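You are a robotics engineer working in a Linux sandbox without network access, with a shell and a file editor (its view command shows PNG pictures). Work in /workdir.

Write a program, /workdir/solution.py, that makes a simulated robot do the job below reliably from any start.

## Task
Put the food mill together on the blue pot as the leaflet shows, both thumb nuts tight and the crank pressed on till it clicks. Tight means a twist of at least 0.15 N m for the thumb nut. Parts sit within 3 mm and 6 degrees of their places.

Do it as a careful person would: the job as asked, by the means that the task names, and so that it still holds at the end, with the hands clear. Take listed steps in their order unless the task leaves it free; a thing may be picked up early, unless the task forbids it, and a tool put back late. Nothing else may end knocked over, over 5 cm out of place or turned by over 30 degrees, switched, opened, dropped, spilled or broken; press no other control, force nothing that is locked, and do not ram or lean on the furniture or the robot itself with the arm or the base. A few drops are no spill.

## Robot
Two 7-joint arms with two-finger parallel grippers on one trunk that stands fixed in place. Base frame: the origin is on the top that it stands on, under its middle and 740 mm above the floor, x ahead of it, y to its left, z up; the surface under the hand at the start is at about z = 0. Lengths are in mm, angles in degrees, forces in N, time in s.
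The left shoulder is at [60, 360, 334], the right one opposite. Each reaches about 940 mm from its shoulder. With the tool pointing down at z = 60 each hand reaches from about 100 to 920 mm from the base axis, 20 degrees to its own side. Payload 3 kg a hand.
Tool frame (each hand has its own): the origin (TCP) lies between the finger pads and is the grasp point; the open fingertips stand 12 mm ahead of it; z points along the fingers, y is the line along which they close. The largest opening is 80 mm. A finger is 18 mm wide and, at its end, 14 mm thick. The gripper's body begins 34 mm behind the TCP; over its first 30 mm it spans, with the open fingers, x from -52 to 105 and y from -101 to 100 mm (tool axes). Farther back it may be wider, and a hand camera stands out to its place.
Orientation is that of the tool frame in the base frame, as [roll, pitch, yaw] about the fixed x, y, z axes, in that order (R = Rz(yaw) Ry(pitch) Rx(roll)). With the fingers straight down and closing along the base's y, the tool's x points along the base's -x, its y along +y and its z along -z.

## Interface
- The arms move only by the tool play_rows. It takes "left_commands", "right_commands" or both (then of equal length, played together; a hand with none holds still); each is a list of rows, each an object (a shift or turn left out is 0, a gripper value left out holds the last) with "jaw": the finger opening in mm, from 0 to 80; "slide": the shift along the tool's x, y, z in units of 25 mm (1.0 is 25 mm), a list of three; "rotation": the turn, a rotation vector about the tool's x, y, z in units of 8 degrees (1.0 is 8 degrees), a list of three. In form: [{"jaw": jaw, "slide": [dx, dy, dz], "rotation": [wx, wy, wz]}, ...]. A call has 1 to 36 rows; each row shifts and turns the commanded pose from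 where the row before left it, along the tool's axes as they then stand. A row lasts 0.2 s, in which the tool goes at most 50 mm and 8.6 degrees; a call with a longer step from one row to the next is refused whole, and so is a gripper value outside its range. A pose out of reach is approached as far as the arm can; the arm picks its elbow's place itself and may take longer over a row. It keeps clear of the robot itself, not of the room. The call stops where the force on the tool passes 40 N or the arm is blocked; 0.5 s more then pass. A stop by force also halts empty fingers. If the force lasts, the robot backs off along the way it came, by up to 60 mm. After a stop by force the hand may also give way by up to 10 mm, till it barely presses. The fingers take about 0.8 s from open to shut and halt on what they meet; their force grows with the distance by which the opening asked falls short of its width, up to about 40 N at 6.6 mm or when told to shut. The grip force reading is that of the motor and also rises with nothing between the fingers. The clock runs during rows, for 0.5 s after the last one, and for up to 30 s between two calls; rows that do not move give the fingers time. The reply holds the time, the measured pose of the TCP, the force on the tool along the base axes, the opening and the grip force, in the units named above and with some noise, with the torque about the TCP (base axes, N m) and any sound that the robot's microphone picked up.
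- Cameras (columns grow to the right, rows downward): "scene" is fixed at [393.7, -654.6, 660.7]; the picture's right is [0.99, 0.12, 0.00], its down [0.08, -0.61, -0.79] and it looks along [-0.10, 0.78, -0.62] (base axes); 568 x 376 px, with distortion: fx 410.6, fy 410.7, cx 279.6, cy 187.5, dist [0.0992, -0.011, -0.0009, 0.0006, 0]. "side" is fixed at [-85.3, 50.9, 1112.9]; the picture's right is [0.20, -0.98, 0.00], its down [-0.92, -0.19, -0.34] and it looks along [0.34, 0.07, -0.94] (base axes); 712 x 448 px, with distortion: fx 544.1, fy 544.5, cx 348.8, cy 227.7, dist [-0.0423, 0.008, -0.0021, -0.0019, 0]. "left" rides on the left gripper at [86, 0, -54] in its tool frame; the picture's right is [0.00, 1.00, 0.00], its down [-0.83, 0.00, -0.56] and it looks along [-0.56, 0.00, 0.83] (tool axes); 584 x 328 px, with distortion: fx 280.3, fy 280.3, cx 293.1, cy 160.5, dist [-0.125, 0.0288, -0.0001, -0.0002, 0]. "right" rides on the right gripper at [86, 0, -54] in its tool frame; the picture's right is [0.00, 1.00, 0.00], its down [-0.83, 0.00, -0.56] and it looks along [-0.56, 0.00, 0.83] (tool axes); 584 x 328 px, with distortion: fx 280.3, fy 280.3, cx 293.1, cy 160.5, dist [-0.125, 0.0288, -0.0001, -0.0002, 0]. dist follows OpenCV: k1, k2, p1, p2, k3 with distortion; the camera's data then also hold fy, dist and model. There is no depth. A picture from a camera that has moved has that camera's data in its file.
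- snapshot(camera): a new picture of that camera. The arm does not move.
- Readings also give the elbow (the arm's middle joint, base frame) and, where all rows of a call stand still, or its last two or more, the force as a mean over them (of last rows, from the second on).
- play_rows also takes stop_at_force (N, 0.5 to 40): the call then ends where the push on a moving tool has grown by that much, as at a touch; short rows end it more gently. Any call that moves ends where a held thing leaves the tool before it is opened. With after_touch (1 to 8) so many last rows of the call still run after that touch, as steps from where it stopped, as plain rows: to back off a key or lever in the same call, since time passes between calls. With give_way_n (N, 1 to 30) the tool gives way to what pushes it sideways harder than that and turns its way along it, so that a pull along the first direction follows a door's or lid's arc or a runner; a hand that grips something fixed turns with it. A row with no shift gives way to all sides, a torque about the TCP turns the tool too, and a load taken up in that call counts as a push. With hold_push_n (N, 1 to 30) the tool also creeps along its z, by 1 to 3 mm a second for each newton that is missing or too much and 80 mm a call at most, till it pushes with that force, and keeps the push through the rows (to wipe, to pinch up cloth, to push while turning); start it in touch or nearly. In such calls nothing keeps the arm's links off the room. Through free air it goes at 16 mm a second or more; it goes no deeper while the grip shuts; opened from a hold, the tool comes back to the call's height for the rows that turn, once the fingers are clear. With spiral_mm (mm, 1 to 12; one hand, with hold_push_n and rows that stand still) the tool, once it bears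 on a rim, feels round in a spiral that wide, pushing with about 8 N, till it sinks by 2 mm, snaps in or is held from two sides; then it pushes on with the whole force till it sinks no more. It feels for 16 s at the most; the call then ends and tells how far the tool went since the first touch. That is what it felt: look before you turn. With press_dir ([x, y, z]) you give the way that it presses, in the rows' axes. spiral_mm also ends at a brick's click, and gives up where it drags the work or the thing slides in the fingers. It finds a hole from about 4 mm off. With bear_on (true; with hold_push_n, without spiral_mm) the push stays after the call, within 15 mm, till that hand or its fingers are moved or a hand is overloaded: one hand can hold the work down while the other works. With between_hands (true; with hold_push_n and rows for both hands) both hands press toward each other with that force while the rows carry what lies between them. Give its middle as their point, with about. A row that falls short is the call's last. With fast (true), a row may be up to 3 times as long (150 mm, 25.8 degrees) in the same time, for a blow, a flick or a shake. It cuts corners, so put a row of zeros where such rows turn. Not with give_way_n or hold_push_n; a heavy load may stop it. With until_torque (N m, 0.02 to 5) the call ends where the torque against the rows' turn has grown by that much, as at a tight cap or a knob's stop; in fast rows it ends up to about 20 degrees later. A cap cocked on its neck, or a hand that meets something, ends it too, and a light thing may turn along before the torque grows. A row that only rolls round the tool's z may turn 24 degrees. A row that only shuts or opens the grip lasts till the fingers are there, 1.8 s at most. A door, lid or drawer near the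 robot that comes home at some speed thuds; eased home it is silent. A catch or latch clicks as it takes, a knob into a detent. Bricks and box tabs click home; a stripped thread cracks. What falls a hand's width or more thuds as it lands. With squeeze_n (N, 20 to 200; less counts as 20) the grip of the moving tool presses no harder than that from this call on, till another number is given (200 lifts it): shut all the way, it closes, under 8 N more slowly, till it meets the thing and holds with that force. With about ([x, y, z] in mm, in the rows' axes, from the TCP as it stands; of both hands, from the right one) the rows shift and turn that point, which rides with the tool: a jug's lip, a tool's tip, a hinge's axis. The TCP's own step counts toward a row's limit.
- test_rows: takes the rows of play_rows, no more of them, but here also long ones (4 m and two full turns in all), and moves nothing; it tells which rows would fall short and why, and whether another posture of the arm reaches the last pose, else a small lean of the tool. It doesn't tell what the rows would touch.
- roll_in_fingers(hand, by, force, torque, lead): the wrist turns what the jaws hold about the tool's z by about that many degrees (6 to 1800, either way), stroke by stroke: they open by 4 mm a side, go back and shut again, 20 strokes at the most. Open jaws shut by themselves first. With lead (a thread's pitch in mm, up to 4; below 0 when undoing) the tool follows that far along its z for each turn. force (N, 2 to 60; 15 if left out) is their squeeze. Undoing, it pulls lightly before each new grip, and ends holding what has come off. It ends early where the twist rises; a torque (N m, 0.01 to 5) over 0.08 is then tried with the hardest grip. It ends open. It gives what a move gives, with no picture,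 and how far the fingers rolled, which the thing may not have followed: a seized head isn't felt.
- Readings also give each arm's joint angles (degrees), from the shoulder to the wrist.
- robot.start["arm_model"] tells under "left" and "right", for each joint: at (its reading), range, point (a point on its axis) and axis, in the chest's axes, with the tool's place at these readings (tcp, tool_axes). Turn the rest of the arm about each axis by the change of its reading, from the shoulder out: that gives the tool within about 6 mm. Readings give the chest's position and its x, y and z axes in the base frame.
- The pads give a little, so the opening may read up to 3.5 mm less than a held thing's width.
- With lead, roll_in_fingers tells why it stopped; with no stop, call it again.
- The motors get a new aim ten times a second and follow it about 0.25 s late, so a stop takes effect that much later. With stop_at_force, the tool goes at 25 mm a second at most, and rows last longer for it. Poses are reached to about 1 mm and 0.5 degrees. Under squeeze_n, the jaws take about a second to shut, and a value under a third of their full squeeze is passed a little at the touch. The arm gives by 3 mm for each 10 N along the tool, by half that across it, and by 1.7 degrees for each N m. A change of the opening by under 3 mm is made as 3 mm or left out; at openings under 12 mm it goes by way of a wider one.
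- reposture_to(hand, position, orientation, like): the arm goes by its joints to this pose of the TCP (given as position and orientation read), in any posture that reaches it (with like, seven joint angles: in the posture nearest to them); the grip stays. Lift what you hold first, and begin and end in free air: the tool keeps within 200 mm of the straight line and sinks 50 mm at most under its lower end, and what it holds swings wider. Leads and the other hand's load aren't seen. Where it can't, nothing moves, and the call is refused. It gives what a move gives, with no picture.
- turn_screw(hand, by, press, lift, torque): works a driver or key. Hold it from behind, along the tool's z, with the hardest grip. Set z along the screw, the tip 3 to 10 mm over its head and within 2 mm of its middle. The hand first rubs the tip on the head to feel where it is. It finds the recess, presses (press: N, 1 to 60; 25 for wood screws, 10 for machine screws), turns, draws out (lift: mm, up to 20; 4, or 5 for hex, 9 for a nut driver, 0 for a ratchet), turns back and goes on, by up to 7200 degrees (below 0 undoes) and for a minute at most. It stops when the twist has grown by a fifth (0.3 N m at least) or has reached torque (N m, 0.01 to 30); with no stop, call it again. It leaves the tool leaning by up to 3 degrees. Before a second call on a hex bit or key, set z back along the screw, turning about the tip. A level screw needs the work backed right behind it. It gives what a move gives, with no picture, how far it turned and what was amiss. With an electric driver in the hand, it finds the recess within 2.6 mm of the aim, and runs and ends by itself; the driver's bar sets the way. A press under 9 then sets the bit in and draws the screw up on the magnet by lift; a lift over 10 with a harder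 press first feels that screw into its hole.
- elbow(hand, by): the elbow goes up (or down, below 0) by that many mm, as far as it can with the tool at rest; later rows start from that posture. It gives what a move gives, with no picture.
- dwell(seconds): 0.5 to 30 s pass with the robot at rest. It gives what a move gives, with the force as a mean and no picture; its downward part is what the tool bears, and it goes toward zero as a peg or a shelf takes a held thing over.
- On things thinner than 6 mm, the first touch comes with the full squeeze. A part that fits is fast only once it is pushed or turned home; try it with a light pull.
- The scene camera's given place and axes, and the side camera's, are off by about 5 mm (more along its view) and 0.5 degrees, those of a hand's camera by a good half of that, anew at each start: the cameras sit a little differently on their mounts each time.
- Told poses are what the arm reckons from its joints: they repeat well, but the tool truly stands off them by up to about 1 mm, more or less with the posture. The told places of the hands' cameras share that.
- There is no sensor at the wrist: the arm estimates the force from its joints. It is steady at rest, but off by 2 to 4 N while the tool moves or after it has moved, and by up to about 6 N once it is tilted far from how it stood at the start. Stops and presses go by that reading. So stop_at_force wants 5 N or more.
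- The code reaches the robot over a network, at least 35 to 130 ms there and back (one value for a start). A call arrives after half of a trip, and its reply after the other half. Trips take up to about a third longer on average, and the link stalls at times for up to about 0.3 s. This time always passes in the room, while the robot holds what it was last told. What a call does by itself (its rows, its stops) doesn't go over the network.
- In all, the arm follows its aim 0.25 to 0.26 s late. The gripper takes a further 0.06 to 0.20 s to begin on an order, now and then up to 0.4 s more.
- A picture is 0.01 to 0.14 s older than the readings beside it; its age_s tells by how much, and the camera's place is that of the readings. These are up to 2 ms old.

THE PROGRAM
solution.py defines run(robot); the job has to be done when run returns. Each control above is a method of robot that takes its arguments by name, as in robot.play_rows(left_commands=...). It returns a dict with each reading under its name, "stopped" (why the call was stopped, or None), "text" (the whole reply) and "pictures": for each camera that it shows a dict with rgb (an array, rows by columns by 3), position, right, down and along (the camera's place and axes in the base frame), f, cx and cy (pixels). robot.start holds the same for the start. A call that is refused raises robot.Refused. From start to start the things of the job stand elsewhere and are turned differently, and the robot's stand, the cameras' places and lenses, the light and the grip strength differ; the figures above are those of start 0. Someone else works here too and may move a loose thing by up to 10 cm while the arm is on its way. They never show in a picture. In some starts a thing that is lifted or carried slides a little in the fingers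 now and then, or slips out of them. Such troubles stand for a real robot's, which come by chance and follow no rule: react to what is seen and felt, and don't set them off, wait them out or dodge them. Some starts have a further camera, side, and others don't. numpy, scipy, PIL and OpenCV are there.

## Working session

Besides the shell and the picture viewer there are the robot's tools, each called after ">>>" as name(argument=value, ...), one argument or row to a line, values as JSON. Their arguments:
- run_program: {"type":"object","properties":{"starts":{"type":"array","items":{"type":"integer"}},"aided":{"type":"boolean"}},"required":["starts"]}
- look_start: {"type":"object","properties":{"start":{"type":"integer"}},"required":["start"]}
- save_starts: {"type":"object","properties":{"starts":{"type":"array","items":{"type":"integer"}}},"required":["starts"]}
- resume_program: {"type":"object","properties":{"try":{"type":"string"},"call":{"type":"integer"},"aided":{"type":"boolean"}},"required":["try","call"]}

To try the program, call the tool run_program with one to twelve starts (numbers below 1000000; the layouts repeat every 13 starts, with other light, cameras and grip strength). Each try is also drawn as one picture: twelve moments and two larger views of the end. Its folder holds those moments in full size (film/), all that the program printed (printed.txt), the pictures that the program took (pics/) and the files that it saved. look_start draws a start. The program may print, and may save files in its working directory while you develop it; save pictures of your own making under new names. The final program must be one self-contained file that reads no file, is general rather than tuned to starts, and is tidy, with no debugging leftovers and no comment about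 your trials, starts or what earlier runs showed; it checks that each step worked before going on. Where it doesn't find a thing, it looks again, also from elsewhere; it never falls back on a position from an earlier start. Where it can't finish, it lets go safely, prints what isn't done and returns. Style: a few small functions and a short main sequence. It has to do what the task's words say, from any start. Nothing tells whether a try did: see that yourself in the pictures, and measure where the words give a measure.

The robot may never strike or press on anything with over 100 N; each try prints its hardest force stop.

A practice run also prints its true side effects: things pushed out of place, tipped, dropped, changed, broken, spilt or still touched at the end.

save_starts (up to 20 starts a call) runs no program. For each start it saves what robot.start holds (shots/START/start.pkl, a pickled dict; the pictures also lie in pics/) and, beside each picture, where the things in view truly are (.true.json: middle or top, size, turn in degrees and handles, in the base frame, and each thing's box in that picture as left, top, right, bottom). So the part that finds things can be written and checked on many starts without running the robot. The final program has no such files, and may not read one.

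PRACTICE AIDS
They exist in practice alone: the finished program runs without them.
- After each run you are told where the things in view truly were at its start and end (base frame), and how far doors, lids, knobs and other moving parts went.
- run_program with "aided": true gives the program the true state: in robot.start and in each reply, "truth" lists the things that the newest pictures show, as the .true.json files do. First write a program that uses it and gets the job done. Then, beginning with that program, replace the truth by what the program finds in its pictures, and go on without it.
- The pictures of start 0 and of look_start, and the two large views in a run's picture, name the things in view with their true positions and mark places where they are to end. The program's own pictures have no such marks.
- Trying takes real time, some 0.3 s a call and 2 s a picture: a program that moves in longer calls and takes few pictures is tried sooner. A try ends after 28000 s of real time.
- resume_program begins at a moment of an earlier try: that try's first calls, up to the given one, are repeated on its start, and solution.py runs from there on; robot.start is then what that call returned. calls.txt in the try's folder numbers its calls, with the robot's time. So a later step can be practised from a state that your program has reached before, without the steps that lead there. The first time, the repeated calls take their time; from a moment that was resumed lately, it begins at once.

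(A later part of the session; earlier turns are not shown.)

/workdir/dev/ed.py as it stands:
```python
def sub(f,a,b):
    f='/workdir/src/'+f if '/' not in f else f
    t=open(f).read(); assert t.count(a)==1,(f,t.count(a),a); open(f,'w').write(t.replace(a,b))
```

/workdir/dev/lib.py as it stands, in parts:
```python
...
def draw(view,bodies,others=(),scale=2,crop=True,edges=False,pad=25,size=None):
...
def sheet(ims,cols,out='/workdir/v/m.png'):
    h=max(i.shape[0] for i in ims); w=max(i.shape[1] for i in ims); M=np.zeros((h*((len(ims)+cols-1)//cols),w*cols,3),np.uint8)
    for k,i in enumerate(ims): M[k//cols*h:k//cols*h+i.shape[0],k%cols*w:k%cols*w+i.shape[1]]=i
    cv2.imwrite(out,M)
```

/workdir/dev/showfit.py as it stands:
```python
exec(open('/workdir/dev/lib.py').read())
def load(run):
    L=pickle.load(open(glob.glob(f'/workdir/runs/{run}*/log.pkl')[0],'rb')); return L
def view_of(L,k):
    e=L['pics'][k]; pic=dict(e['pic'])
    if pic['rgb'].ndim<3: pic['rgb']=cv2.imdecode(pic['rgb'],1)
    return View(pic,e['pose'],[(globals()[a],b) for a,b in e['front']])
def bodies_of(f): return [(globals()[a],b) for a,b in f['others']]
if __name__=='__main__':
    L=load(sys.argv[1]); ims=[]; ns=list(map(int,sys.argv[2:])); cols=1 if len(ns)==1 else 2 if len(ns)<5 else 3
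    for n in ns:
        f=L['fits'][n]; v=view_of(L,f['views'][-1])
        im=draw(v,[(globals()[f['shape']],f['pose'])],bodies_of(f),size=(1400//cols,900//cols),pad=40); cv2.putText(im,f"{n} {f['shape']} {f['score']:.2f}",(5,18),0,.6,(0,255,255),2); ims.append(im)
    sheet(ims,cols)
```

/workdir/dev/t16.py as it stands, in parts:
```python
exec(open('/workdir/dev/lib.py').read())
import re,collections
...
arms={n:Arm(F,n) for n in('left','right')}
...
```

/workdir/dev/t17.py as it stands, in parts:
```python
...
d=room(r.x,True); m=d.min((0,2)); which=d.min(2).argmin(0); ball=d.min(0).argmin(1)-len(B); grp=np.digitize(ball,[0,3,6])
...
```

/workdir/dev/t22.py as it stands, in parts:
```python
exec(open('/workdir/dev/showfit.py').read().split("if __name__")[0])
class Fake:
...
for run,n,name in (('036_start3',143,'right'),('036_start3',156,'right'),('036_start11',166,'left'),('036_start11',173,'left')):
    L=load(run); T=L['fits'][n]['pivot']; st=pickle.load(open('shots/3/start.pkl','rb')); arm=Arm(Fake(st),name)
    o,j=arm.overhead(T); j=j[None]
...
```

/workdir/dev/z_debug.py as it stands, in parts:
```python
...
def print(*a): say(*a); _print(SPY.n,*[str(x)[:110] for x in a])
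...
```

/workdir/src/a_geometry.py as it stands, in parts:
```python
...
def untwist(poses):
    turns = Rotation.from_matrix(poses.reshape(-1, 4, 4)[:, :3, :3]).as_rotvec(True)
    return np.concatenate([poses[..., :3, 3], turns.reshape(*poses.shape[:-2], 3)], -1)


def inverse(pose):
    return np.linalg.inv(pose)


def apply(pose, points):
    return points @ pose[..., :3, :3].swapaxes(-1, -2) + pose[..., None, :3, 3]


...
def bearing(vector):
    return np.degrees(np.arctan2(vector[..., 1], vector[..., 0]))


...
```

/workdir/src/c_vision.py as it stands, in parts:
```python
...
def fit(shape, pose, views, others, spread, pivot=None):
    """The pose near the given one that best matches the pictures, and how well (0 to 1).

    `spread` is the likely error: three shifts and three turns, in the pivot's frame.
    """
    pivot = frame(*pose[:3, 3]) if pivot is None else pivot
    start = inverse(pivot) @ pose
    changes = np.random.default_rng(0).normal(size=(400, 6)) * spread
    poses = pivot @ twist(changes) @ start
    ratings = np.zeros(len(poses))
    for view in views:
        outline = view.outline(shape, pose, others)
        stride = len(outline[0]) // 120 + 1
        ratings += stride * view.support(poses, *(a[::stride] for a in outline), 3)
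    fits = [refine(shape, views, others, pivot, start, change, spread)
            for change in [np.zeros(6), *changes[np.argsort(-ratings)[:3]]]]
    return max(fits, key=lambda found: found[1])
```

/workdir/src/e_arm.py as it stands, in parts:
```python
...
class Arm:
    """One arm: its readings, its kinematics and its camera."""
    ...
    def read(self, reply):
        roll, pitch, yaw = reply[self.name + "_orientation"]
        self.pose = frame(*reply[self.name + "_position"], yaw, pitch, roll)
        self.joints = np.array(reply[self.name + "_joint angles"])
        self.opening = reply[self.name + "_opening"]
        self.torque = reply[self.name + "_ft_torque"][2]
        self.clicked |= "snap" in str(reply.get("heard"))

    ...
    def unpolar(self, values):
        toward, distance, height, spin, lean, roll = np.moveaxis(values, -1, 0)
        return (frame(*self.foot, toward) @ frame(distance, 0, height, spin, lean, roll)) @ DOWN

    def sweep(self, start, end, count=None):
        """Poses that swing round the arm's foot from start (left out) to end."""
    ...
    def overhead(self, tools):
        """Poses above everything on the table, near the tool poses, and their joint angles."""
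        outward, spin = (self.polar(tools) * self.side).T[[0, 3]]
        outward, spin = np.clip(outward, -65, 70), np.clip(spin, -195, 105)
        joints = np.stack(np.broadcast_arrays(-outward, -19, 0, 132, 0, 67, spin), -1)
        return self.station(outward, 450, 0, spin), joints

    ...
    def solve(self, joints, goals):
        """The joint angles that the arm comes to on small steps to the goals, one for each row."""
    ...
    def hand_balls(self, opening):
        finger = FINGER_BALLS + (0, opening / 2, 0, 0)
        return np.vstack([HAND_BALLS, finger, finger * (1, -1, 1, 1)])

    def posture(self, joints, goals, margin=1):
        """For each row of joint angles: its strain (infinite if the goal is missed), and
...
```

```bash
cd /workdir && sed -i 's/SHAPES\[id(\([a-z]*\))\]/SHAPES.get(id(\1),"FULL")/g' dev/z_debug.py && grep -c 'SHAPES.get' dev/z_debug.py; cat > dev/ctx.sh <<'E'
#!/bin/bash
# ctx.sh RUN from to
awk -v a=$2 -v b=$3 '{n=substr($1,2)+0; if (n>=a && n<=b) print}' /workdir/runs/$1/log.txt | grep -v "search" | cut -c1-${4:-190}
E
chmod +x dev/ctx.sh; echo == 14; dev/ctx.sh 039_start14 55 72 260; echo == 22; dev/ctx.sh 039_start22 95 110; echo == 23; dev/ctx.sh 039_start23 128 152
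```

```text
4
== 14
[55 76s]     fit#1 OPEN_JAWS* 0.71 d [ 4.5  2.3 -0.3] [-0.2  0.2  0.2] at [ 4.5  2.3 -0.3] tilt 0.3
[55 76s] STEP 2 mount bowl [('bowl', 306.0, 512.0, 48.0, 21.0), (' pot', 405.0, 168.0, 45.0, -77.0)]
[55 76s] plan bowl seat 2.6 left (r364 z65 s-71 l-0) -> (r473 z127 s-101 l0)
[59 113s]     fit#2 BOWL 0.70 d [ 0.4 -0.1  0.3] [-0.2  0.  -0.2] at [306.1 511.1   0.3] tilt 0.2
[63 117s]     fit#3 BOWL 0.62 d [0.2 0.4 0.5] [-0.3 -0.1  0.1] at [306.3 511.5   0.5] tilt 0.3
[63 117s]     fit#4 BOWL 0.65 d [-0.1 -0.1  0.5] [-0.3 -0.1  0. ] at [306.2 511.3   0.5] tilt 0.4
[64 120s]   feel False left [ 0.6  0.1 -0.2] F [-1.3, -1.5, 0.6]
[65 122s]   shut 2.1
[68 130s]     fit#5 BOWL* 0.12 d [ 0.8 -0.1  0.5] [-0.5 -0.  -0.6] at [404.6 166.2 197.3] tilt 1.1
[68 130s]     fit#6 BOWL* 0.17 d [ 5.3  4.3 -3.3] [-0.9 -0.8 -2.3] at [409.1 170.6 193.6] tilt 1.6
[68 130s]     fit#7 BOWL* 0.21 d [ 3.   7.4 -5.9] [ 0.4 -0.5 -2.9] at [406.7 173.8 190.9] tilt 0.3
[68 130s] Setback: the bowl has shifted in the fingers
[68 130s] plan bowl shift 13.8 left (r474 z262 s-101 l-1) -> (r462 z65 s-97 l0)
[69 138s]   SHORT from [464.3 113.1 262.4] [  3.5   8.2  30.4 117.5  -7.1  81.3 -95.3] to [405.7 667.1 115.3] n 18 at [406.2 669.8 118.4] [-37.8  19.   -3.1 125.2  -2.1  60.9 -94.4] (np.float64(4.136573416262159), np.float64(0.8944257378829554))
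[69 138s] 19.9]
[70 138s] every row is in reach
[70 138s] Setback: the left arm fell short
[70 138s] plan bowl shift 11.8 left (r465 z118 s-97 l0) -> (r449 z65 s-59 l0)
[71 139s]   stop: play_rows stopped in row 3 (left hand): the held thing left the tool; the commanded pose is now the 
[71 139s] Setback: the bowl slipped out of the fingers
== 22
[95 198s]   shut 17.4
[100 205s]     fit#22 DISC* 0.77 d [0.1 0.1 0.2] [ 0.1 -0.1  0.1] at [505.4 -18.1 195.6] tilt 0.3
[100 205s]     fit#23 DISC* 0.77 d [0.1 0.1 0.2] [ 0.1 -0.1  0.9] at [505.4 -18.2 195.6] tilt 0.3
[100 205s]     fit#24 DISC* 0.77 d [0.1 0.1 0.2] [ 0.1 -0.1  0.9] at [505.4 -18.1 195.6] tilt 0.3
[100 205s]     fit#25 BOWL 0.72 d [ 0.  -0.2  0.1] [-0.2 -0.   0.4] at [504.5 -18.   60.1] tilt 0.2
[102 209s]     fit#26 DISC* 0.75 d [0.  0.1 0.2] [-0.1 -0.1 -0.1] at [503.7 -17.5  87.9] tilt 0.3
[102 209s]     fit#27 DISC* 0.75 d [0.1 0.1 0.2] [-0.1 -0.1 -0.4] at [503.7 -17.5  87.9] tilt 0.3
[102 209s]     fit#28 DISC* 0.76 d [0.  0.1 0.2] [-0.1 -0.1 -0.4] at [503.7 -17.5  87.9] tilt 0.3
[102 209s]     fit#29 BOWL 0.67 d [ 0.3 -0.  -0.2] [-0.6 -0.  -0.7] at [504.7 -18.1  59.8] tilt 0.6
[106 214s]   feel False left [-0.5  0.2 -0.2] F [-0.2, 0.0, 0.2]
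[107 214s]     fit#30 DISC* 0.76 d [-0.   0.3  0.4] [ 0.  -0.   0.2] at [505.  -18.   80.6] tilt 0.5
[107 214s]     fit#31 DISC* 0.76 d [-0.   0.3  0.4] [ 0.  -0.   0.4] at [505.  -18.   80.6] tilt 0.5
[107 214s]     fit#32 DISC* 0.76 d [-0.   0.3  0.4] [ 0.  -0.   0.3] at [505.  -18.   80.6] tilt 0.5
[107 214s]     fit#33 BOWL 0.72 d [-0.2 -0.2  0.2] [-0.7  0.2 -0.3] at [504.5 -18.3  60.2] tilt 0.7
[110 217s]     fit#34 BOWL 0.69 d [ 0.   0.4 -0.1] [-0.2  0.1  0.6] at [504.5 -17.9  59.9] tilt 0.2
[110 217s]     fit#35 DISC 0.74 d [-0.6  0.9  5.1] [-0.   0.3  0.3] at [504.  -16.9  68. ] tilt 0.3
[110 217s] Setback: the sieve disc doesn't sit on its seat
== 23
[129 254s]     fit#40 BOWL 0.67 d [-0.4  0.4  0.1] [-0.   0.1 -0.3] at [ 317.6 -281.    60.1] tilt 0.1
[129 254s]     fit#41 DISC 0.77 d [-0.5  0.4  1.7] [ 0.3  1.1 -0.4] at [ 317.1 -280.6   64.8] tilt 1.1
[129 254s] STEP 4 mount paddle [('bowl', 318.0, -281.0, 108.0, -178.0), (' pot', 318.0, -279.0, 45.0, 2.0)]
[134 266s] plan paddle seat 7.5 right (r466 z81 s-11 l30) -> (r269 z149 s5 l30)
[138 277s]     fit#42 PADDLE 0.61 d [ 1.  -0.3 -0.5] [-0.1 -0.6  0.8] at [ 393.6 -686.2   -0.5] tilt 0.6
[142 281s]     fit#43 PADDLE 0.63 d [-1.1  0.5 -0.5] [ 0.1 -0.2 -1.5] at [ 392.6 -685.6   -0.5] tilt 0.2
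[142 281s]     fit#44 PADDLE 0.62 d [ 0.  -0.2 -1. ] [ 0.  -0.1 -0.2] at [ 392.6 -685.8   -1. ] tilt 0.1
[143 284s]   feel False left [ 0.8  0.3 -0.6] F [-0.5, -0.6, -2.1]
[144 286s]   shut 7.9
[148 293s]     fit#45 PADDLE* 0.19 d [ 2.2 -3.1 -0.6] [-2.  -1.8 -1.8] at [ 319.9 -284.1  194.9] tilt 2.9
[148 293s]     fit#46 PADDLE* 0.30 d [-11.9  -4.4  -5. ] [-2.1  6.1 -1.2] at [ 305.8 -285.4  190.5] tilt 6.2
[148 293s]     fit#47 PADDLE* 0.30 d [ -4.   -1.9 -16.6] [-1.1  2.2  1.2] at [ 313.7 -282.9  178.9] tilt 2.3
[148 293s]     fit#48 BOWL 0.77 d [0.6 0.4 0.2] [ 0.3 -0.2  0.5] at [ 318.3 -280.6   60.2] tilt 0.4
[148 293s]     fit#49 DISC 0.67 d [-0.4 -1.2  0.1] [-0.  -0.1 -0. ] at [ 317.4 -281.4   63.1] tilt 0.1
[149 297s]   stop: play_rows stopped in row 11 (right hand): the force on the tool passed its limit at 40 N (the readin
[149 297s] Setback: the right arm was stopped: stopped in row 11 (right hand): the force on the tool passed its limit at 40 N (the readings are from after the stop); the commanded pose is no
[149 297s] plan paddle shift 5.2 right (r275 z186 s6 l24) -> (r524 z88 s23 l24)
```

```bash
cd /workdir && echo == 16; dev/ctx.sh 039_start16 108 167 260; echo == 21; dev/ctx.sh 039_start21 55 250 240
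```

```text
== 16
[109 216s]     fit#34 BOWL 0.72 d [ 0.1 -0.8 -0.3] [-0.2 -0.1 -0.9] at [622.9  80.6  59.7] tilt 0.2
[109 216s]     fit#35 DISC 0.81 d [0.7 0.5 1.1] [-0.3 -0.1 -0.1] at [623.6  81.1  63.8] tilt 0.4
[109 216s] STEP 4 mount paddle [('bowl', 623.0, 81.0, 108.0, -8.0), (' pot', 622.0, 82.0, 45.0, 172.0)]
[114 228s] plan paddle seat 8.9 right (r530 z82 s-96 l15) -> (r715 z149 s-106 l15)
[120 244s]     fit#36 PADDLE 0.70 d [ 0.4  0.2 -0.5] [-0.   0.3 -2.6] at [ 80.9 169.9  -0.5] tilt 0.3
[124 248s]     fit#37 PADDLE 0.74 d [ 0.4  0.5 -0.4] [0.  0.3 0.7] at [ 81.2 170.5  -0.4] tilt 0.3
[124 248s]     fit#38 PADDLE 0.72 d [-0.1 -0.2 -0.5] [-0.1  0.4 -0.3] at [ 81.1 170.3  -0.5] tilt 0.4
[125 251s] Setback: the right arm fell short
[166 313s]   SHORT from [ 607.1 -266.8  378.9] [-22.   11.5  34.6  96.8  -5.1  89.2   4. ] to [ 612.4 -563.9  380. ] n 9 at [ 615.  -562.1  382.6] [-36.4   8.7  17.7  99.5  -3.1  76.5   2.1] (np.float64(4.1132491002276055), np.float64(0.580419866726594))
[166 313s] 9.5, -4.2, 160.0]
[167 313s] every row is in reach
[167 313s] Setback: the right arm fell short
== 21
[55 79s]     fit#1 OPEN_JAWS* 0.73 d [ 3.8 -1.7  0.1] [-0.1  0.1  0.1] at [ 3.8 -1.7  0.1] tilt 0.1
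[55 79s] plan sieve disc shift 15.7 left (r667 z25 s79 l37) -> (r566 z23 s45 l38)
[60 120s]     fit#2 DISC 0.85 d [ 0.7 -1.2  0.1] [-0.2  0.2 -0.3] at [ 194.8 -294.6    0.1] tilt 0.3
[64 124s]     fit#3 DISC 0.86 d [0.2 0.2 0. ] [-0.5  0.  -0.3] at [ 195.  -294.4    0. ] tilt 0.5
[64 124s]     fit#4 DISC 0.87 d [-0.1 -0.   0.1] [-0.5  0.1 -0.4] at [ 194.9 -294.4    0.1] tilt 0.5
[65 127s]   stop: play_rows stopped in row 10 (left hand): the force on the tool changed by as much as was asked; the 
[65 127s]   feel True left [-5.9  0.2 -9.8] F [-3.1, -1.4, 2.6]
[66 128s]   stop: play_rows stopped in row 4 (left hand): the force on the tool changed by as much as was asked; the c
[66 128s]   feel True left [-5.2  0.8 -8.6] F [-1.9, -0.7, 3.0]
[66 128s] Setback: the fingers met something beside the sieve disc
[114 198s] plan sieve disc shift 17.7 left (r668 z25 s-43 l-7) -> (r610 z23 s-34 l-7)
[119 239s]     fit#5 DISC 0.82 d [-0.  -1.1  0.5] [ 0.4 -0.2  0.1] at [ 194.4 -295.1    0.5] tilt 0.4
[121 241s]     fit#6 DISC 0.71 d [0.4 0.4 0.4] [ 0.1  0.2 -0.6] at [ 194.7 -294.6    0.4] tilt 0.2
[121 241s]     fit#7 DISC 0.77 d [-0.3 -0.4  0.4] [ 0.4 -0.1  0.6] at [ 194.5 -295.     0.4] tilt 0.5
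[122 244s] Setback: the left arm fell short
[169 311s] plan sieve disc shift 18.3 left (r667 z25 s-103 l-7) -> (r566 z23 s-135 l-7)
[174 352s]     fit#8 DISC 0.82 d [-0.6 -0.5 -0.1] [ 0.  -0.2  0. ] at [ 193.6 -294.    -0.1] tilt 0.2
[178 356s]     fit#9 DISC 0.78 d [ 0.7 -0.5 -0.1] [ 0.1  0.2 -0.3] at [ 194.3 -294.5   -0.1] tilt 0.2
[178 356s]     fit#10 DISC 0.79 d [-0.1  0.2 -0.2] [ 0.1  0.3 -0.2] at [ 194.2 -294.3   -0.2] tilt 0.3
[179 359s] Setback: the left arm fell short
[226 424s] plan sieve disc shift 21.3 left (r667 z25 s-223 l38) -> (r610 z23 s-124 l38)
[231 465s]     fit#11 DISC 0.86 d [ 0.5 -1.  -0.2] [-0.2 -0.2  0.1] at [ 194.9 -294.2   -0.2] tilt 0.2
[235 469s]     fit#12 DISC 0.88 d [-0.1  0.   0.1] [-0.3 -0.2  0.1] at [ 194.8 -294.2    0.1] tilt 0.3
[235 469s]     fit#13 DISC 0.88 d [ 0.  0. -0.] [-0.2 -0.2  0. ] at [ 194.8 -294.2   -0. ] tilt 0.3
[236 472s]   feel False left [-0.6 -0.7  0.8] F [-1.0, 0.6, -0.2]
[237 474s]   shut 17.2
[244 498s]     fit#14 DISC* 0.82 d [ 0.2  0.  -0.1] [-0.3  0.7  0.1] at [521.4 -38.7  48.7] tilt 0.6
[244 498s]     fit#15 DISC* 0.82 d [ 0.2  0.  -0.1] [-0.3  0.7  0.2] at [521.4 -38.7  48.7] tilt 0.7
[244 498s]     fit#16 DISC* 0.82 d [ 0.2  0.  -0.1] [-0.3  0.7  0.2] at [521.4 -38.7  48.7] tilt 0.7
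[245 504s]   feel False left [ 1.4 -0.6 -1.1] F [2.1, -1.2, -2.4]
```

```bash
cd /workdir && export OMP_NUM_THREADS=1 OPENBLAS_NUM_THREADS=1 && sed -i 's/def bodies_of(f): return .*/def bodies_of(f): return [(globals()[a],b) for a,b in f["others"] if a!="FULL"]/' dev/showfit.py && cat > dev/show2.py <<'E'
exec(open('/workdir/dev/showfit.py').read().split("if __name__")[0])
# show2.py RUN:n[:prior][:full] ...
ims=[]; cols=1 if len(sys.argv)==2 else 2 if len(sys.argv)<6 else 3; cache={}
for a in sys.argv[1:]:
    run,n,*o=a.split(':')
    if run not in cache: cache={run:load(run+'/../'+run if False else run)}
    L=cache[run]; f=L['fits'][int(n)]; v=view_of(L,f['views'][-1])
    im=draw(v,[(globals()[f['shape']],f['prior' if 'prior' in o else 'pose'])],bodies_of(f),size=(1400//cols,1000//cols),pad=40,crop='full' not in o); cv2.putText(im,f"{a} {f['shape']} {f['score']:.2f}",(5,18),0,.6,(0,255,255),2); ims.append(im)
sheet(ims,cols)
E
sed -i "s#runs/{run}\*/log.pkl#runs/{run}/log.pkl#" dev/showfit.py; python dev/show2.py 039_start14:5:prior:full 039_start14:7:full 039_start23:45:prior:full 039_start22:35
```

```text
(no output)
```

View /workdir/v/m.png

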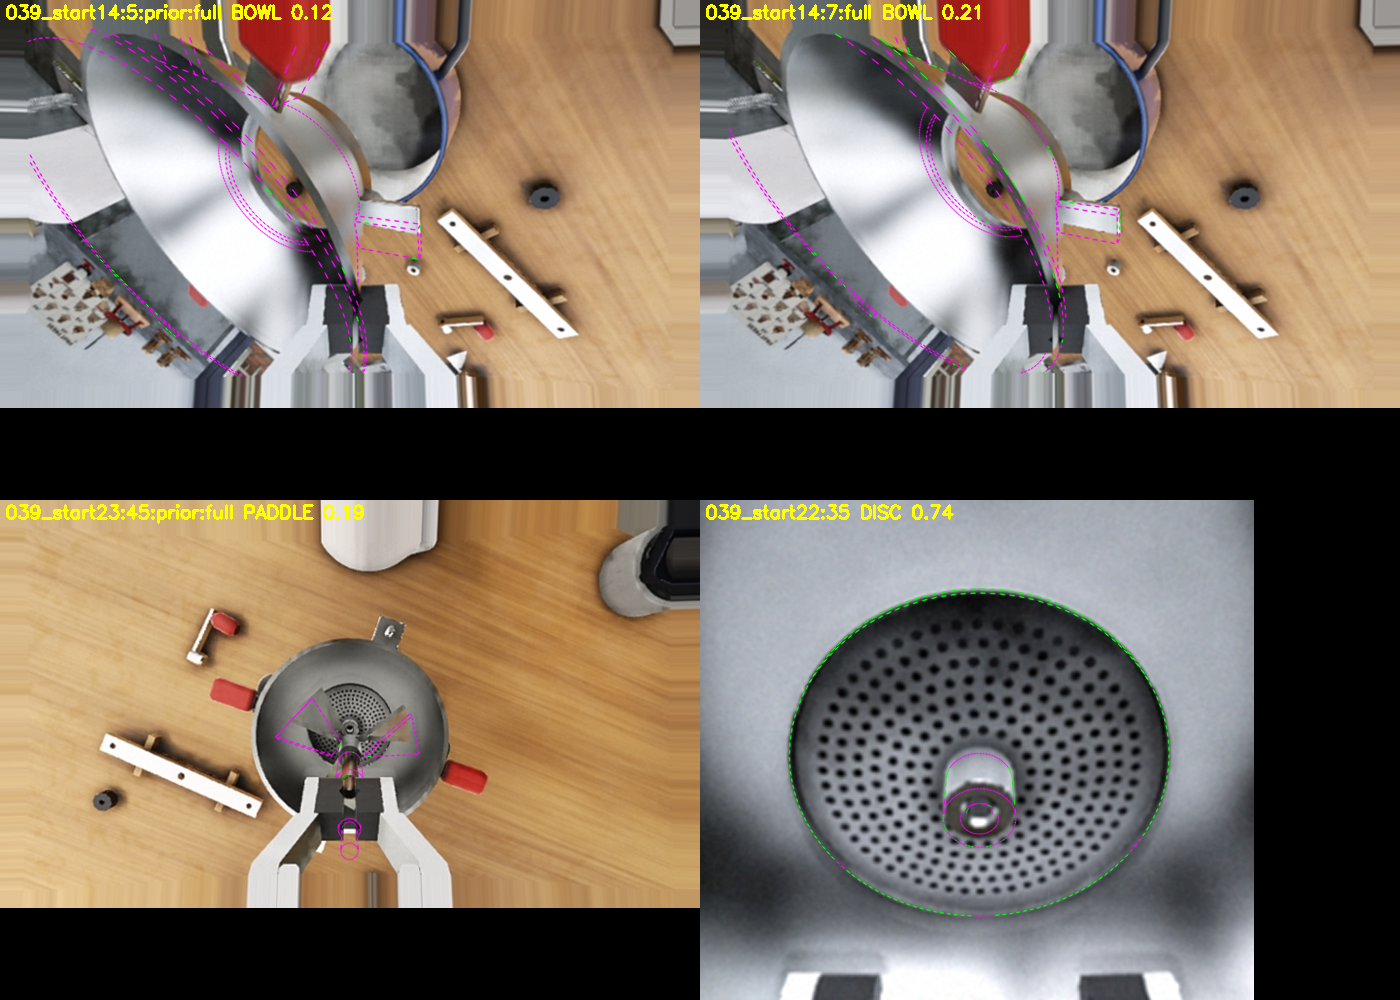

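```bash
cd /workdir && cat > dev/t24.py <<'E'
import glob,re,collections,numpy as np,sys
S=collections.defaultdict(list); C=collections.defaultdict(list)
for f in sum([glob.glob(f'runs/{r}*/log.txt') for r in sys.argv[1:]],[]):
    g=collections.defaultdict(list); L=open(f).read().split('\n')
    for i,l in enumerate(L):
        m=re.match(r'\[(\d+) .*fit#(\d+) (\w+)\* ([-\d.]+) d \[(.*?)\] \[(.*?)\]',l)
        if m and m[3]!='OPEN_JAWS': g[m[1],m[3]].append((float(m[4]),int(m[2]),m[5],m[6]))
    for (c,n),v in g.items():
        b=max(range(len(v)),key=lambda i:v[i][0]-.05*i); S[n].append(v[b][0])
        if b or v[b][0]<.45: print(f[5:-8],c,n,[x[0] for x in v],v[b][1:])
for n,v in S.items(): print(n,len(v),np.percentile(v,[0,5,25,50,100]).round(2))
E
python dev/t24.py 035 036 039; cat dev/t17.py dev/t18.py | head -70
```

```text
035_start10 94 DISC [0.76, 0.83, 0.83] (23, ' 0.2  0.5 -4.2', ' 1.4 -0.5 -0.1')
035_start6 69 BOWL [0.43, 0.43, 0.43] (5, '-1.8  0.5 -1.5', ' 0.9  1.1 -0.5')
035_start6 71 BOWL [0.43, 0.43, 0.43] (9, ' 0.5  0.9 -0.1', ' 0.6 -0.1  0.1')
035_start6 76 BOWL [0.41, 0.45, 0.42] (13, ' 0.6  1.1 -0.8', '1.  0.  0.3')
035_start0 131 BOWL [0.48, 0.58, 0.5] (9, ' 3.  -1.4 -2.8', '-1.  -2.6  0.4')
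035_start1 68 BOWL [0.4, 0.56, 0.4] (6, ' 0.7 -2.1 -3.1', '-0.8 -1.8  0.7')
035_start1 182 BAR [0.6, 0.78, 0.79] (80, '-0.1  0.7 -6.4', ' 0.4 -0.  -0. ')
036_start11 69 BOWL [0.43, 0.39, 0.42] (5, ' 2.9 -0.6 -3.1', '-1.5 -1.7 -1.3')
036_start3 75 BOWL [0.47, 0.52, 0.43] (14, '-1.9 -0.8 -2.3', '-1.7  0.9  1. ')
036_start4 829 CRANK [0.46, 0.67, 0.68] (155, '1.5 1.5 0.7', '-3.2  3.3 -0. ')
036_start2 896 CRANK [0.41, 0.59, 0.6] (162, '-0.3 -1.9 -0.6', ' 4.   0.4 -0.2')
039_start16 71 BOWL [0.51, 0.61, 0.45] (10, '-2.8 -0.3 -2.8', '-1.7  1.4  0.9')
039_start15 91 BOWL [0.43, 0.43, 0.43] (11, '-0.2 -1.2  0.1', '-0.4  0.3 -0.1')
039_start19 67 BOWL [0.43, 0.44, 0.44] (5, '0.5 0.4 0. ', ' 0.4 -0.2  0. ')
039_start19 69 BOWL [0.44, 0.44, 0.44] (9, ' 0.8  0.9 -1. ', ' 0.8 -0.6 -0.1')
039_start19 710 CRANK [0.48, 0.63, 0.32] (154, ' 3.9 -0.3  1.2', ' 1.6  0.2 -7.3')
039_start14 68 BOWL [0.12, 0.17, 0.21] (6, ' 5.3  4.3 -3.3', '-0.9 -0.8 -2.3')
039_start23 148 PADDLE [0.19, 0.3, 0.3] (46, '-11.9  -4.4  -5. ', '-2.1  6.1 -1.2')
039_start23 153 PADDLE [0.32, 0.44, 0.58] (52, '  0.4  -0.8 -20.9', ' 0.2 -0.3 -4.6')
039_start18 73 BOWL [0.38, 0.41, 0.37] (13, ' 4.  -2.1  0. ', ' 0.1 -1.4  1.2')
039_start13 91 BOWL [0.44, 0.48, 0.42] (11, ' 2.1 -0.2 -0.9', '-1.3 -0.2 -1.7')
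BOWL 73 [0.17 0.43 0.48 0.55 0.63]
DISC 68 [0.67 0.69 0.74 0.77 0.83]
PADDLE 53 [0.3  0.58 0.61 0.64 0.75]
SPACER 51 [0.48 0.56 0.59 0.62 0.72]
BAR 54 [0.69 0.74 0.77 0.78 0.87]
NUT 111 [0.52 0.56 0.62 0.65 0.73]
CRANK 43 [0.56 0.59 0.67 0.71 0.78]
__name__='x'
exec(open('/workdir/dev/t16.py').read())
from scipy.optimize import least_squares
rows=[]
for e,n,k,s,cat in S:
    arm=arms[e['arm']]; other=arms['left' if e['arm']=='right' else 'right']
    t,piv,ax=other.chain(e['other'][None]); o=(piv[0,1],ax[0,1],piv[0,3])
    idx=[]
    if k and 'meet' in k and n>=15: idx=[(n-1,1),(n,-1)]
    elif n>=15: idx=[(n-1,1)]
    for i,sg in idx:
        T,p,a=arm.chain(e['j'][i][None]); rows.append((e['P'][i],p[0],a[0],arm.foot,*o,sg,cat,arm.side,'other' in (k or '')))
T,PV,AX,FOOT,OS,OA,OE,SG,CAT,SIDE,OTH=map(np.array,zip(*rows))
B=arms['left'].hand_balls(80); B=B[B[:,3]<50]; HC=apply(T,B[:,:3])
def seg(P,a,b):
    a,b=np.broadcast_to(a,(len(P),3))[:,None],np.broadcast_to(b,(len(P),3))[:,None]; u=np.clip(((P-a)*(b-a)).sum(-1)/((b-a)**2).sum(-1),0,1); return np.linalg.norm(P-a-u[...,None]*(b-a),axis=-1)
P0=dict(r7=50,d7=208,wa=-60,wb=60,rw=56,rf=56,rp=30,rb=85,zb=140,r0=90,z0=60,x0=-80,x1=0,h1=70,h2=70,r2=85,ru=75,rt=55,zt=85,own=85)
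def room(v,detail=False):
    p=dict(zip(P0,v)); z=np.array([0,0,1.])
    C=[HC,T[:,None,:3,3]-T[:,None,:3,2]*np.linspace(152,p['d7'],3)[:,None],PV[:,4:5]+AX[:,5:6]*np.linspace(p['wa'],p['wb'],3)[:,None],np.linspace(PV[:,3],PV[:,4],6,axis=1)[:,2:]]
    R=np.r_[B[:,3],[p['r7']]*3,[p['rw']]*3,[p['rf']]*4]; C=np.concatenate(C,1); OF=OS*(1,1,0)
    d=[seg(C,z*100,z*700)-p['rp'],seg(C,(-80,0,p['zt']),(30,0,p['zt']))-p['rt'],seg(C,FOOT+z*p['zb'],FOOT+z*250)-p['own'],seg(C,OF+z*p['zb'],OS)-p['rb'],
       np.minimum(*[seg(C,F+(p['x0'],0,p['z0']),F+(p['x1'],0,p['z0']))-p['r0'] for F in (FOOT,OF)]),seg(C,OS-OA*p['h1'],OS+OA*p['h2'])-p['r2'],seg(C,OS,OE)-p['ru']]
    d=np.array(d)-R
    if detail: return d
    return d.min((0,2))
def res(v): return np.r_[np.minimum(room(v)*SG-2,0),0.03*(v-np.array(list(P0.values())))]
r=least_squares(res,np.array(list(P0.values()),float),loss='soft_l1',f_scale=4,diff_step=0.02,max_nfev=40)
print({k:round(x) for k,x in zip(P0,r.x)})
d=room(r.x,True); m=d.min((0,2)); which=d.min(2).argmin(0); ball=d.min(0).argmin(1)-len(B); grp=np.digitize(ball,[0,3,6])
for w,name in enumerate('post trunk own other link0 j2 upper'.split()):
  for g,gn in enumerate('hand l7 wrist fore'.split()):
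    a=m[(which==w)&(SG>0)&(grp==g)]; b=m[(which==w)&(SG<0)&(grp==g)]
    if len(b)>3: print(name,gn,'ok',len(a),np.percentile(a,[0,5,25]).round(),'blocked',len(b),np.percentile(b,[0,50,75,95,100]).round())
src=open('/workdir/dev/t17.py').read(); exec(src[:src.index('P0=dict')])
Z=np.arange(40,460,30)
def prof(C,R,foot,sel):
    d=np.hypot(*(C-foot[:,None])[...,:2].transpose(2,0,1))-R; z=C[...,2]; out=[]
    for z0 in Z:
        v=np.where(abs(z-z0)<15,d,999).min(1)[sel]; out.append(np.percentile(v,[0,2,8]))
    return np.array(out).T.round().astype(int)
L7=T[:,None,:3,3]-T[:,None,:3,2]*np.array([152,180,208])[:,None]
WA=PV[:,4:5]+AX[:,5:6]*-75; WB=PV[:,4:5]+AX[:,5:6]*75; W0=PV[:,4:5]; FA=np.linspace(PV[:,3],PV[:,4],6,axis=1)[:,2:5]
print('z',Z)
for name,foot,cat in (('other',OS*(1,1,0),0),('post',OS*0,1),('own',FOOT,2)):
    sel=(SG>0)&(CAT==cat); print(name,sel.sum())
    for g,C,R in (('hand',HC,B[:,3]),('l7',L7,52),('wa',WA,56),('wb',WB,56),('w0',W0,56),('fore',FA,56)):
        p=prof(C,R,foot,sel); print(' ',g.ljust(5),' '.join(f'{a:4d}/{b:<4d}' if a<400 else '    .    ' for a,b in zip(p[0],p[1])))
```

```bash
cd /workdir && export OMP_NUM_THREADS=1 OPENBLAS_NUM_THREADS=1 && python - <<'E'
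exec(open('dev/ed.py').read())
sub('c_vision.py','''    changes = np.random.default_rng(0).normal(size=(400, 6)) * spread
''','''    count = np.clip(15 * np.maximum(spread, 1).prod(), 400, 8000)
    changes = np.random.default_rng(0).normal(size=(int(count), 6)) * spread
''')
E
cat > dev/t25.py <<'E'
exec(open('/workdir/dev/showfit.py').read().split("if __name__")[0])
ims=[]
for run,ns in {'039_start14':[5],'039_start23':[45,50],'039_start19':[153],'039_start18':[12]}.items():
    L=load(run)
    for n in ns:
        f=L['fits'][n]; v=view_of(L,f['views'][-1]); sh=globals()[f['shape']]
        for sp in [(2,.2,3,.5,5,2),(7,.2,10,.5,12,3),(10,.5,12,2,15,4)]:
            t=time.time(); p,s=fit(sh,f['prior'],[v],bodies_of(f),sp,f['pivot'])
            print(run,n,f['shape'],sp,round(s,2),untwist(inverse(f['pivot'])@p@inverse(f['prior'])@f['pivot']),round(time.time()-t,1))
        ims.append(draw(v,[(sh,p)],bodies_of(f),size=(700,450),pad=40))
sheet(ims[:4],2)
E
python dev/t25.py
```

```text
039_start14 5 BOWL (2, 0.2, 3, 0.5, 5, 2) 0.21 [2.73 0.23 7.17 0.36 2.03 2.08] 0.2
039_start14 5 BOWL (7, 0.2, 10, 0.5, 12, 3) 0.25 [-0.68 -0.56 16.2  -1.74  3.44  2.83] 0.7
039_start14 5 BOWL (10, 0.5, 12, 2, 15, 4) 0.43 [ 2.99 -0.16 13.62 -6.45 -0.69 -2.48] 0.6
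039_start23 45 PADDLE (2, 0.2, 3, 0.5, 5, 2) 0.31 [ 1.15  0.31  8.45 -0.41  4.27  1.82] 0.1
039_start23 45 PADDLE (7, 0.2, 10, 0.5, 12, 3) 0.49 [-7.42  0.08 25.53 -0.87 -0.97  1.42] 0.6
039_start23 45 PADDLE (10, 0.5, 12, 2, 15, 4) 0.51 [-7.73  0.02 25.75 -1.07 -0.83  1.6 ] 0.6
039_start23 50 PADDLE (2, 0.2, 3, 0.5, 5, 2) 0.46 [-3.76  0.08 15.25 -0.59 -1.56  2.85] 0.1
039_start23 50 PADDLE (7, 0.2, 10, 0.5, 12, 3) 0.63 [-8.03 -0.   20.43 -1.57 -0.21  4.45] 0.4
039_start23 50 PADDLE (10, 0.5, 12, 2, 15, 4) 0.66 [-8.   -0.16 20.3  -1.74 -0.17  4.47] 0.4
039_start19 153 CRANK (2, 0.2, 3, 0.5, 5, 2) 0.67 [ 4.    0.01 -1.27  0.68 -0.15  7.66] 0.1
039_start19 153 CRANK (7, 0.2, 10, 0.5, 12, 3) 0.46 [ 3.29 -0.05 -0.54 -0.24 -3.27  6.7 ] 0.5
039_start19 153 CRANK (10, 0.5, 12, 2, 15, 4) 0.72 [ 4.12  0.25 -1.31  0.46 -0.03  7.49] 0.5Traceback (most recent call last):
    m, n = a.shape[-2:]
    ^^^^
ValueError: not enough values to unpack (expected 2, got 0)

During handling of the above exception, another exception occurred:

Traceback (most recent call last):
  File "/workdir/dev/t25.py", line 9, in <module>
    print(run,n,f['shape'],sp,round(s,2),untwist(inverse(f['pivot'])@p@inverse(f['prior'])@f['pivot']),round(time.time()-t,1))
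                                                 ~~~~~~~^^^^^^^^^^^^
  File "/workdir/src/a_geometry.py", line 51, in inverse
    return np.linalg.inv(pose)
           ~~~~~~~~~~~~~^^^^^^
numpy.linalg.LinAlgError: 0-dimensional array given. Array must be at least two-dimensional
```

```bash
cd /workdir && export OMP_NUM_THREADS=1 OPENBLAS_NUM_THREADS=1 && cat > dev/t26.py <<'E'
exec(open('/workdir/dev/lib.py').read())
class Fake:
    def __init__(s,start): s.start=start
st=pickle.load(open('shots/3/start.pkl','rb')); arms={n:Arm(Fake(st),n) for n in('left','right')}
for tag,name,xy,z,s,l,op in [('short','right',(81,170),82,-96,15,32),('ok036','right',(81,170),82,-107,8,32),('touch','left',(195,-294.4),25,79,37,41),('short','left',(195,-294.4),25,-43,-7,41),('short','left',(195,-294.4),25,-103,-7,41),('short11','left',(195,-294.4),24,-112,-7,41),('ok','left',(195,-294.4),25,-223,38,41)]:
    arm=arms[name]; T=arm.unpolar(np.array([bearing(np.subtract(xy,arm.foot[:2])),np.linalg.norm(np.subtract(xy,arm.foot[:2])),z,s,l,0.]))
    o,j=arm.overhead(T); j=j[None]
    for t in arm.sweep(o,T): j=arm.solve(j,t[None])
    c,links=arm.posture(j,T[None]); B=arm.hand_balls(op); C=apply(T,B[:,:3]); K=cKDTree(arm.keep_out)
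    r=K.query(C)[0]-B[:,3]; i=r.argmin(); OF=arm.foot[:2]*(1,-1); d=np.linalg.norm(C[:,:2]-OF,axis=1)-B[:,3]
    print(tag,name,s,l,'hand',r[i].round(),B[i].round(),C[i].round(),'radial',d.min().round(),C[d.argmin()].round(),'links',(K.query(links[0])[0]-56).round(),j[0].round())
E
python dev/t26.py; grep -h "plan paddle" runs/036_start3/log.txt; sed -n 1,30p dev/t16.py
```

```text
short right -96 15 hand 2.0 [ 13.  96. -41.   7.] [ 93. 265. 125.] radial 93.0 [ 93. 265. 125.] links [175. 164. 180. 218. 184. 141. 198.  91.] [ 75.  23.  11. 131.  24.  28.  72.]
ok036 right -107 8 hand 7.0 [ 13.  96. -41.   7.] [106. 263. 124.] radial 100.0 [106. 263. 124.] links [175. 161. 175. 212. 188. 147. 190. 116.] [ 76.  22.  10. 132.  10.  24.  96.]
touch left 79 37 hand 10.0 [100.  -4. -58.  10.] [ 150. -299.  132.] radial 99.0 [ 150. -299.  132.] links [182. 241. 226. 180. 140. 119.  45. 175.] [65. 54.  7. 84. 33. 61. 49.]
short left -43 -7 hand 7.0 [-43.  -7. -54.  10.] [ 170. -322.   84.] radial 107.0 [ 170. -322.   84.] links [176. 214. 222. 172. 126.  84.  33. 146.] [ 73.  45.   5. 101.   2.  28. -47.]
short left -103 -7 hand 5.0 [-43.   7. -54.  10.] [ 159. -301.   84.] radial 105.0 [ 159. -301.   84.] links [177. 222. 213. 161. 114.  73.  14. 140.] [  72.   47.    6.   95.    4.   39. -108.]
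short11 left -112 -7 hand 6.0 [-13.  86. -41.   7.] [ 172. -377.   66.] radial 106.0 [ 172. -377.   66.] links [178. 224. 211. 159. 111.  71.  11. 138.] [  72.   48.    6.   94.    3.   41. -117.]
ok left -223 38 hand 14.0 [100.   4. -58.  10.] [ 169. -329.  132.] radial 103.0 [ 169. -329.  132.] links [178. 209. 256. 204. 151. 100.  47. 136.] [  51.   49.   31.  107.   59.    8. -292.]
[108 215s] plan paddle seat 4.1 right (r532 z82 s-15 l8) -> (r715 z150 s-26 l8)
exec(open('/workdir/dev/lib.py').read())
import re,collections
D=pickle.load(open('runs/034_start0/probe.pkl','rb'))
class F: start=D['start']
arms={n:Arm(F,n) for n in('left','right')}
S=[]; kinds=collections.Counter()
for i,e in enumerate(D['out']):
    m=re.search(r'\(row (\d+): ([^;]*); short by ([\d.]+)',e['text'])
    kinds[m and m.group(2)]+=1
    S.append((e,int(m.group(1))-1 if m else len(e['P']),m and m.group(2),m and float(m.group(3)),i%130%3))
if __name__=='__main__':
    print(kinds); print([e['text'] for e,n,k,s,_ in S if k and 'body' in k][:2])
    res=collections.defaultdict(list)
    for name,arm in arms.items():
        tree=cKDTree(np.vstack([arm.keep_out,STAND.points]))
        for e,n,k,s,cat in S:
            if e['arm']!=name or not k or 'meet' not in k or n<15: continue
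            B=arm.hand_balls(80); _,links=arm.posture(e['j'],e['P']); C=np.concatenate([apply(e['P'],B[:,:3]),links],1); R=np.r_[B[:,3],np.full(8,56)]
            room=tree.query(C[n])[0]-R; b=room.argmin()
            lab=f'link{b-len(B)}' if b>=len(B) else f'r{B[b,3]:.0f} z{B[b,2]:.0f}'
            res[(cat,k[-9:],lab)].append((room.min(),s,C[n,b,2]))
    for key in sorted(res):
        a=np.array(res[key]); print(key,len(a),np.percentile(a[:,0],[0,25,50,75,100]).round(),'short',np.median(a[:,1]),'z',np.percentile(a[:,2],[0,50,100]).round())
```

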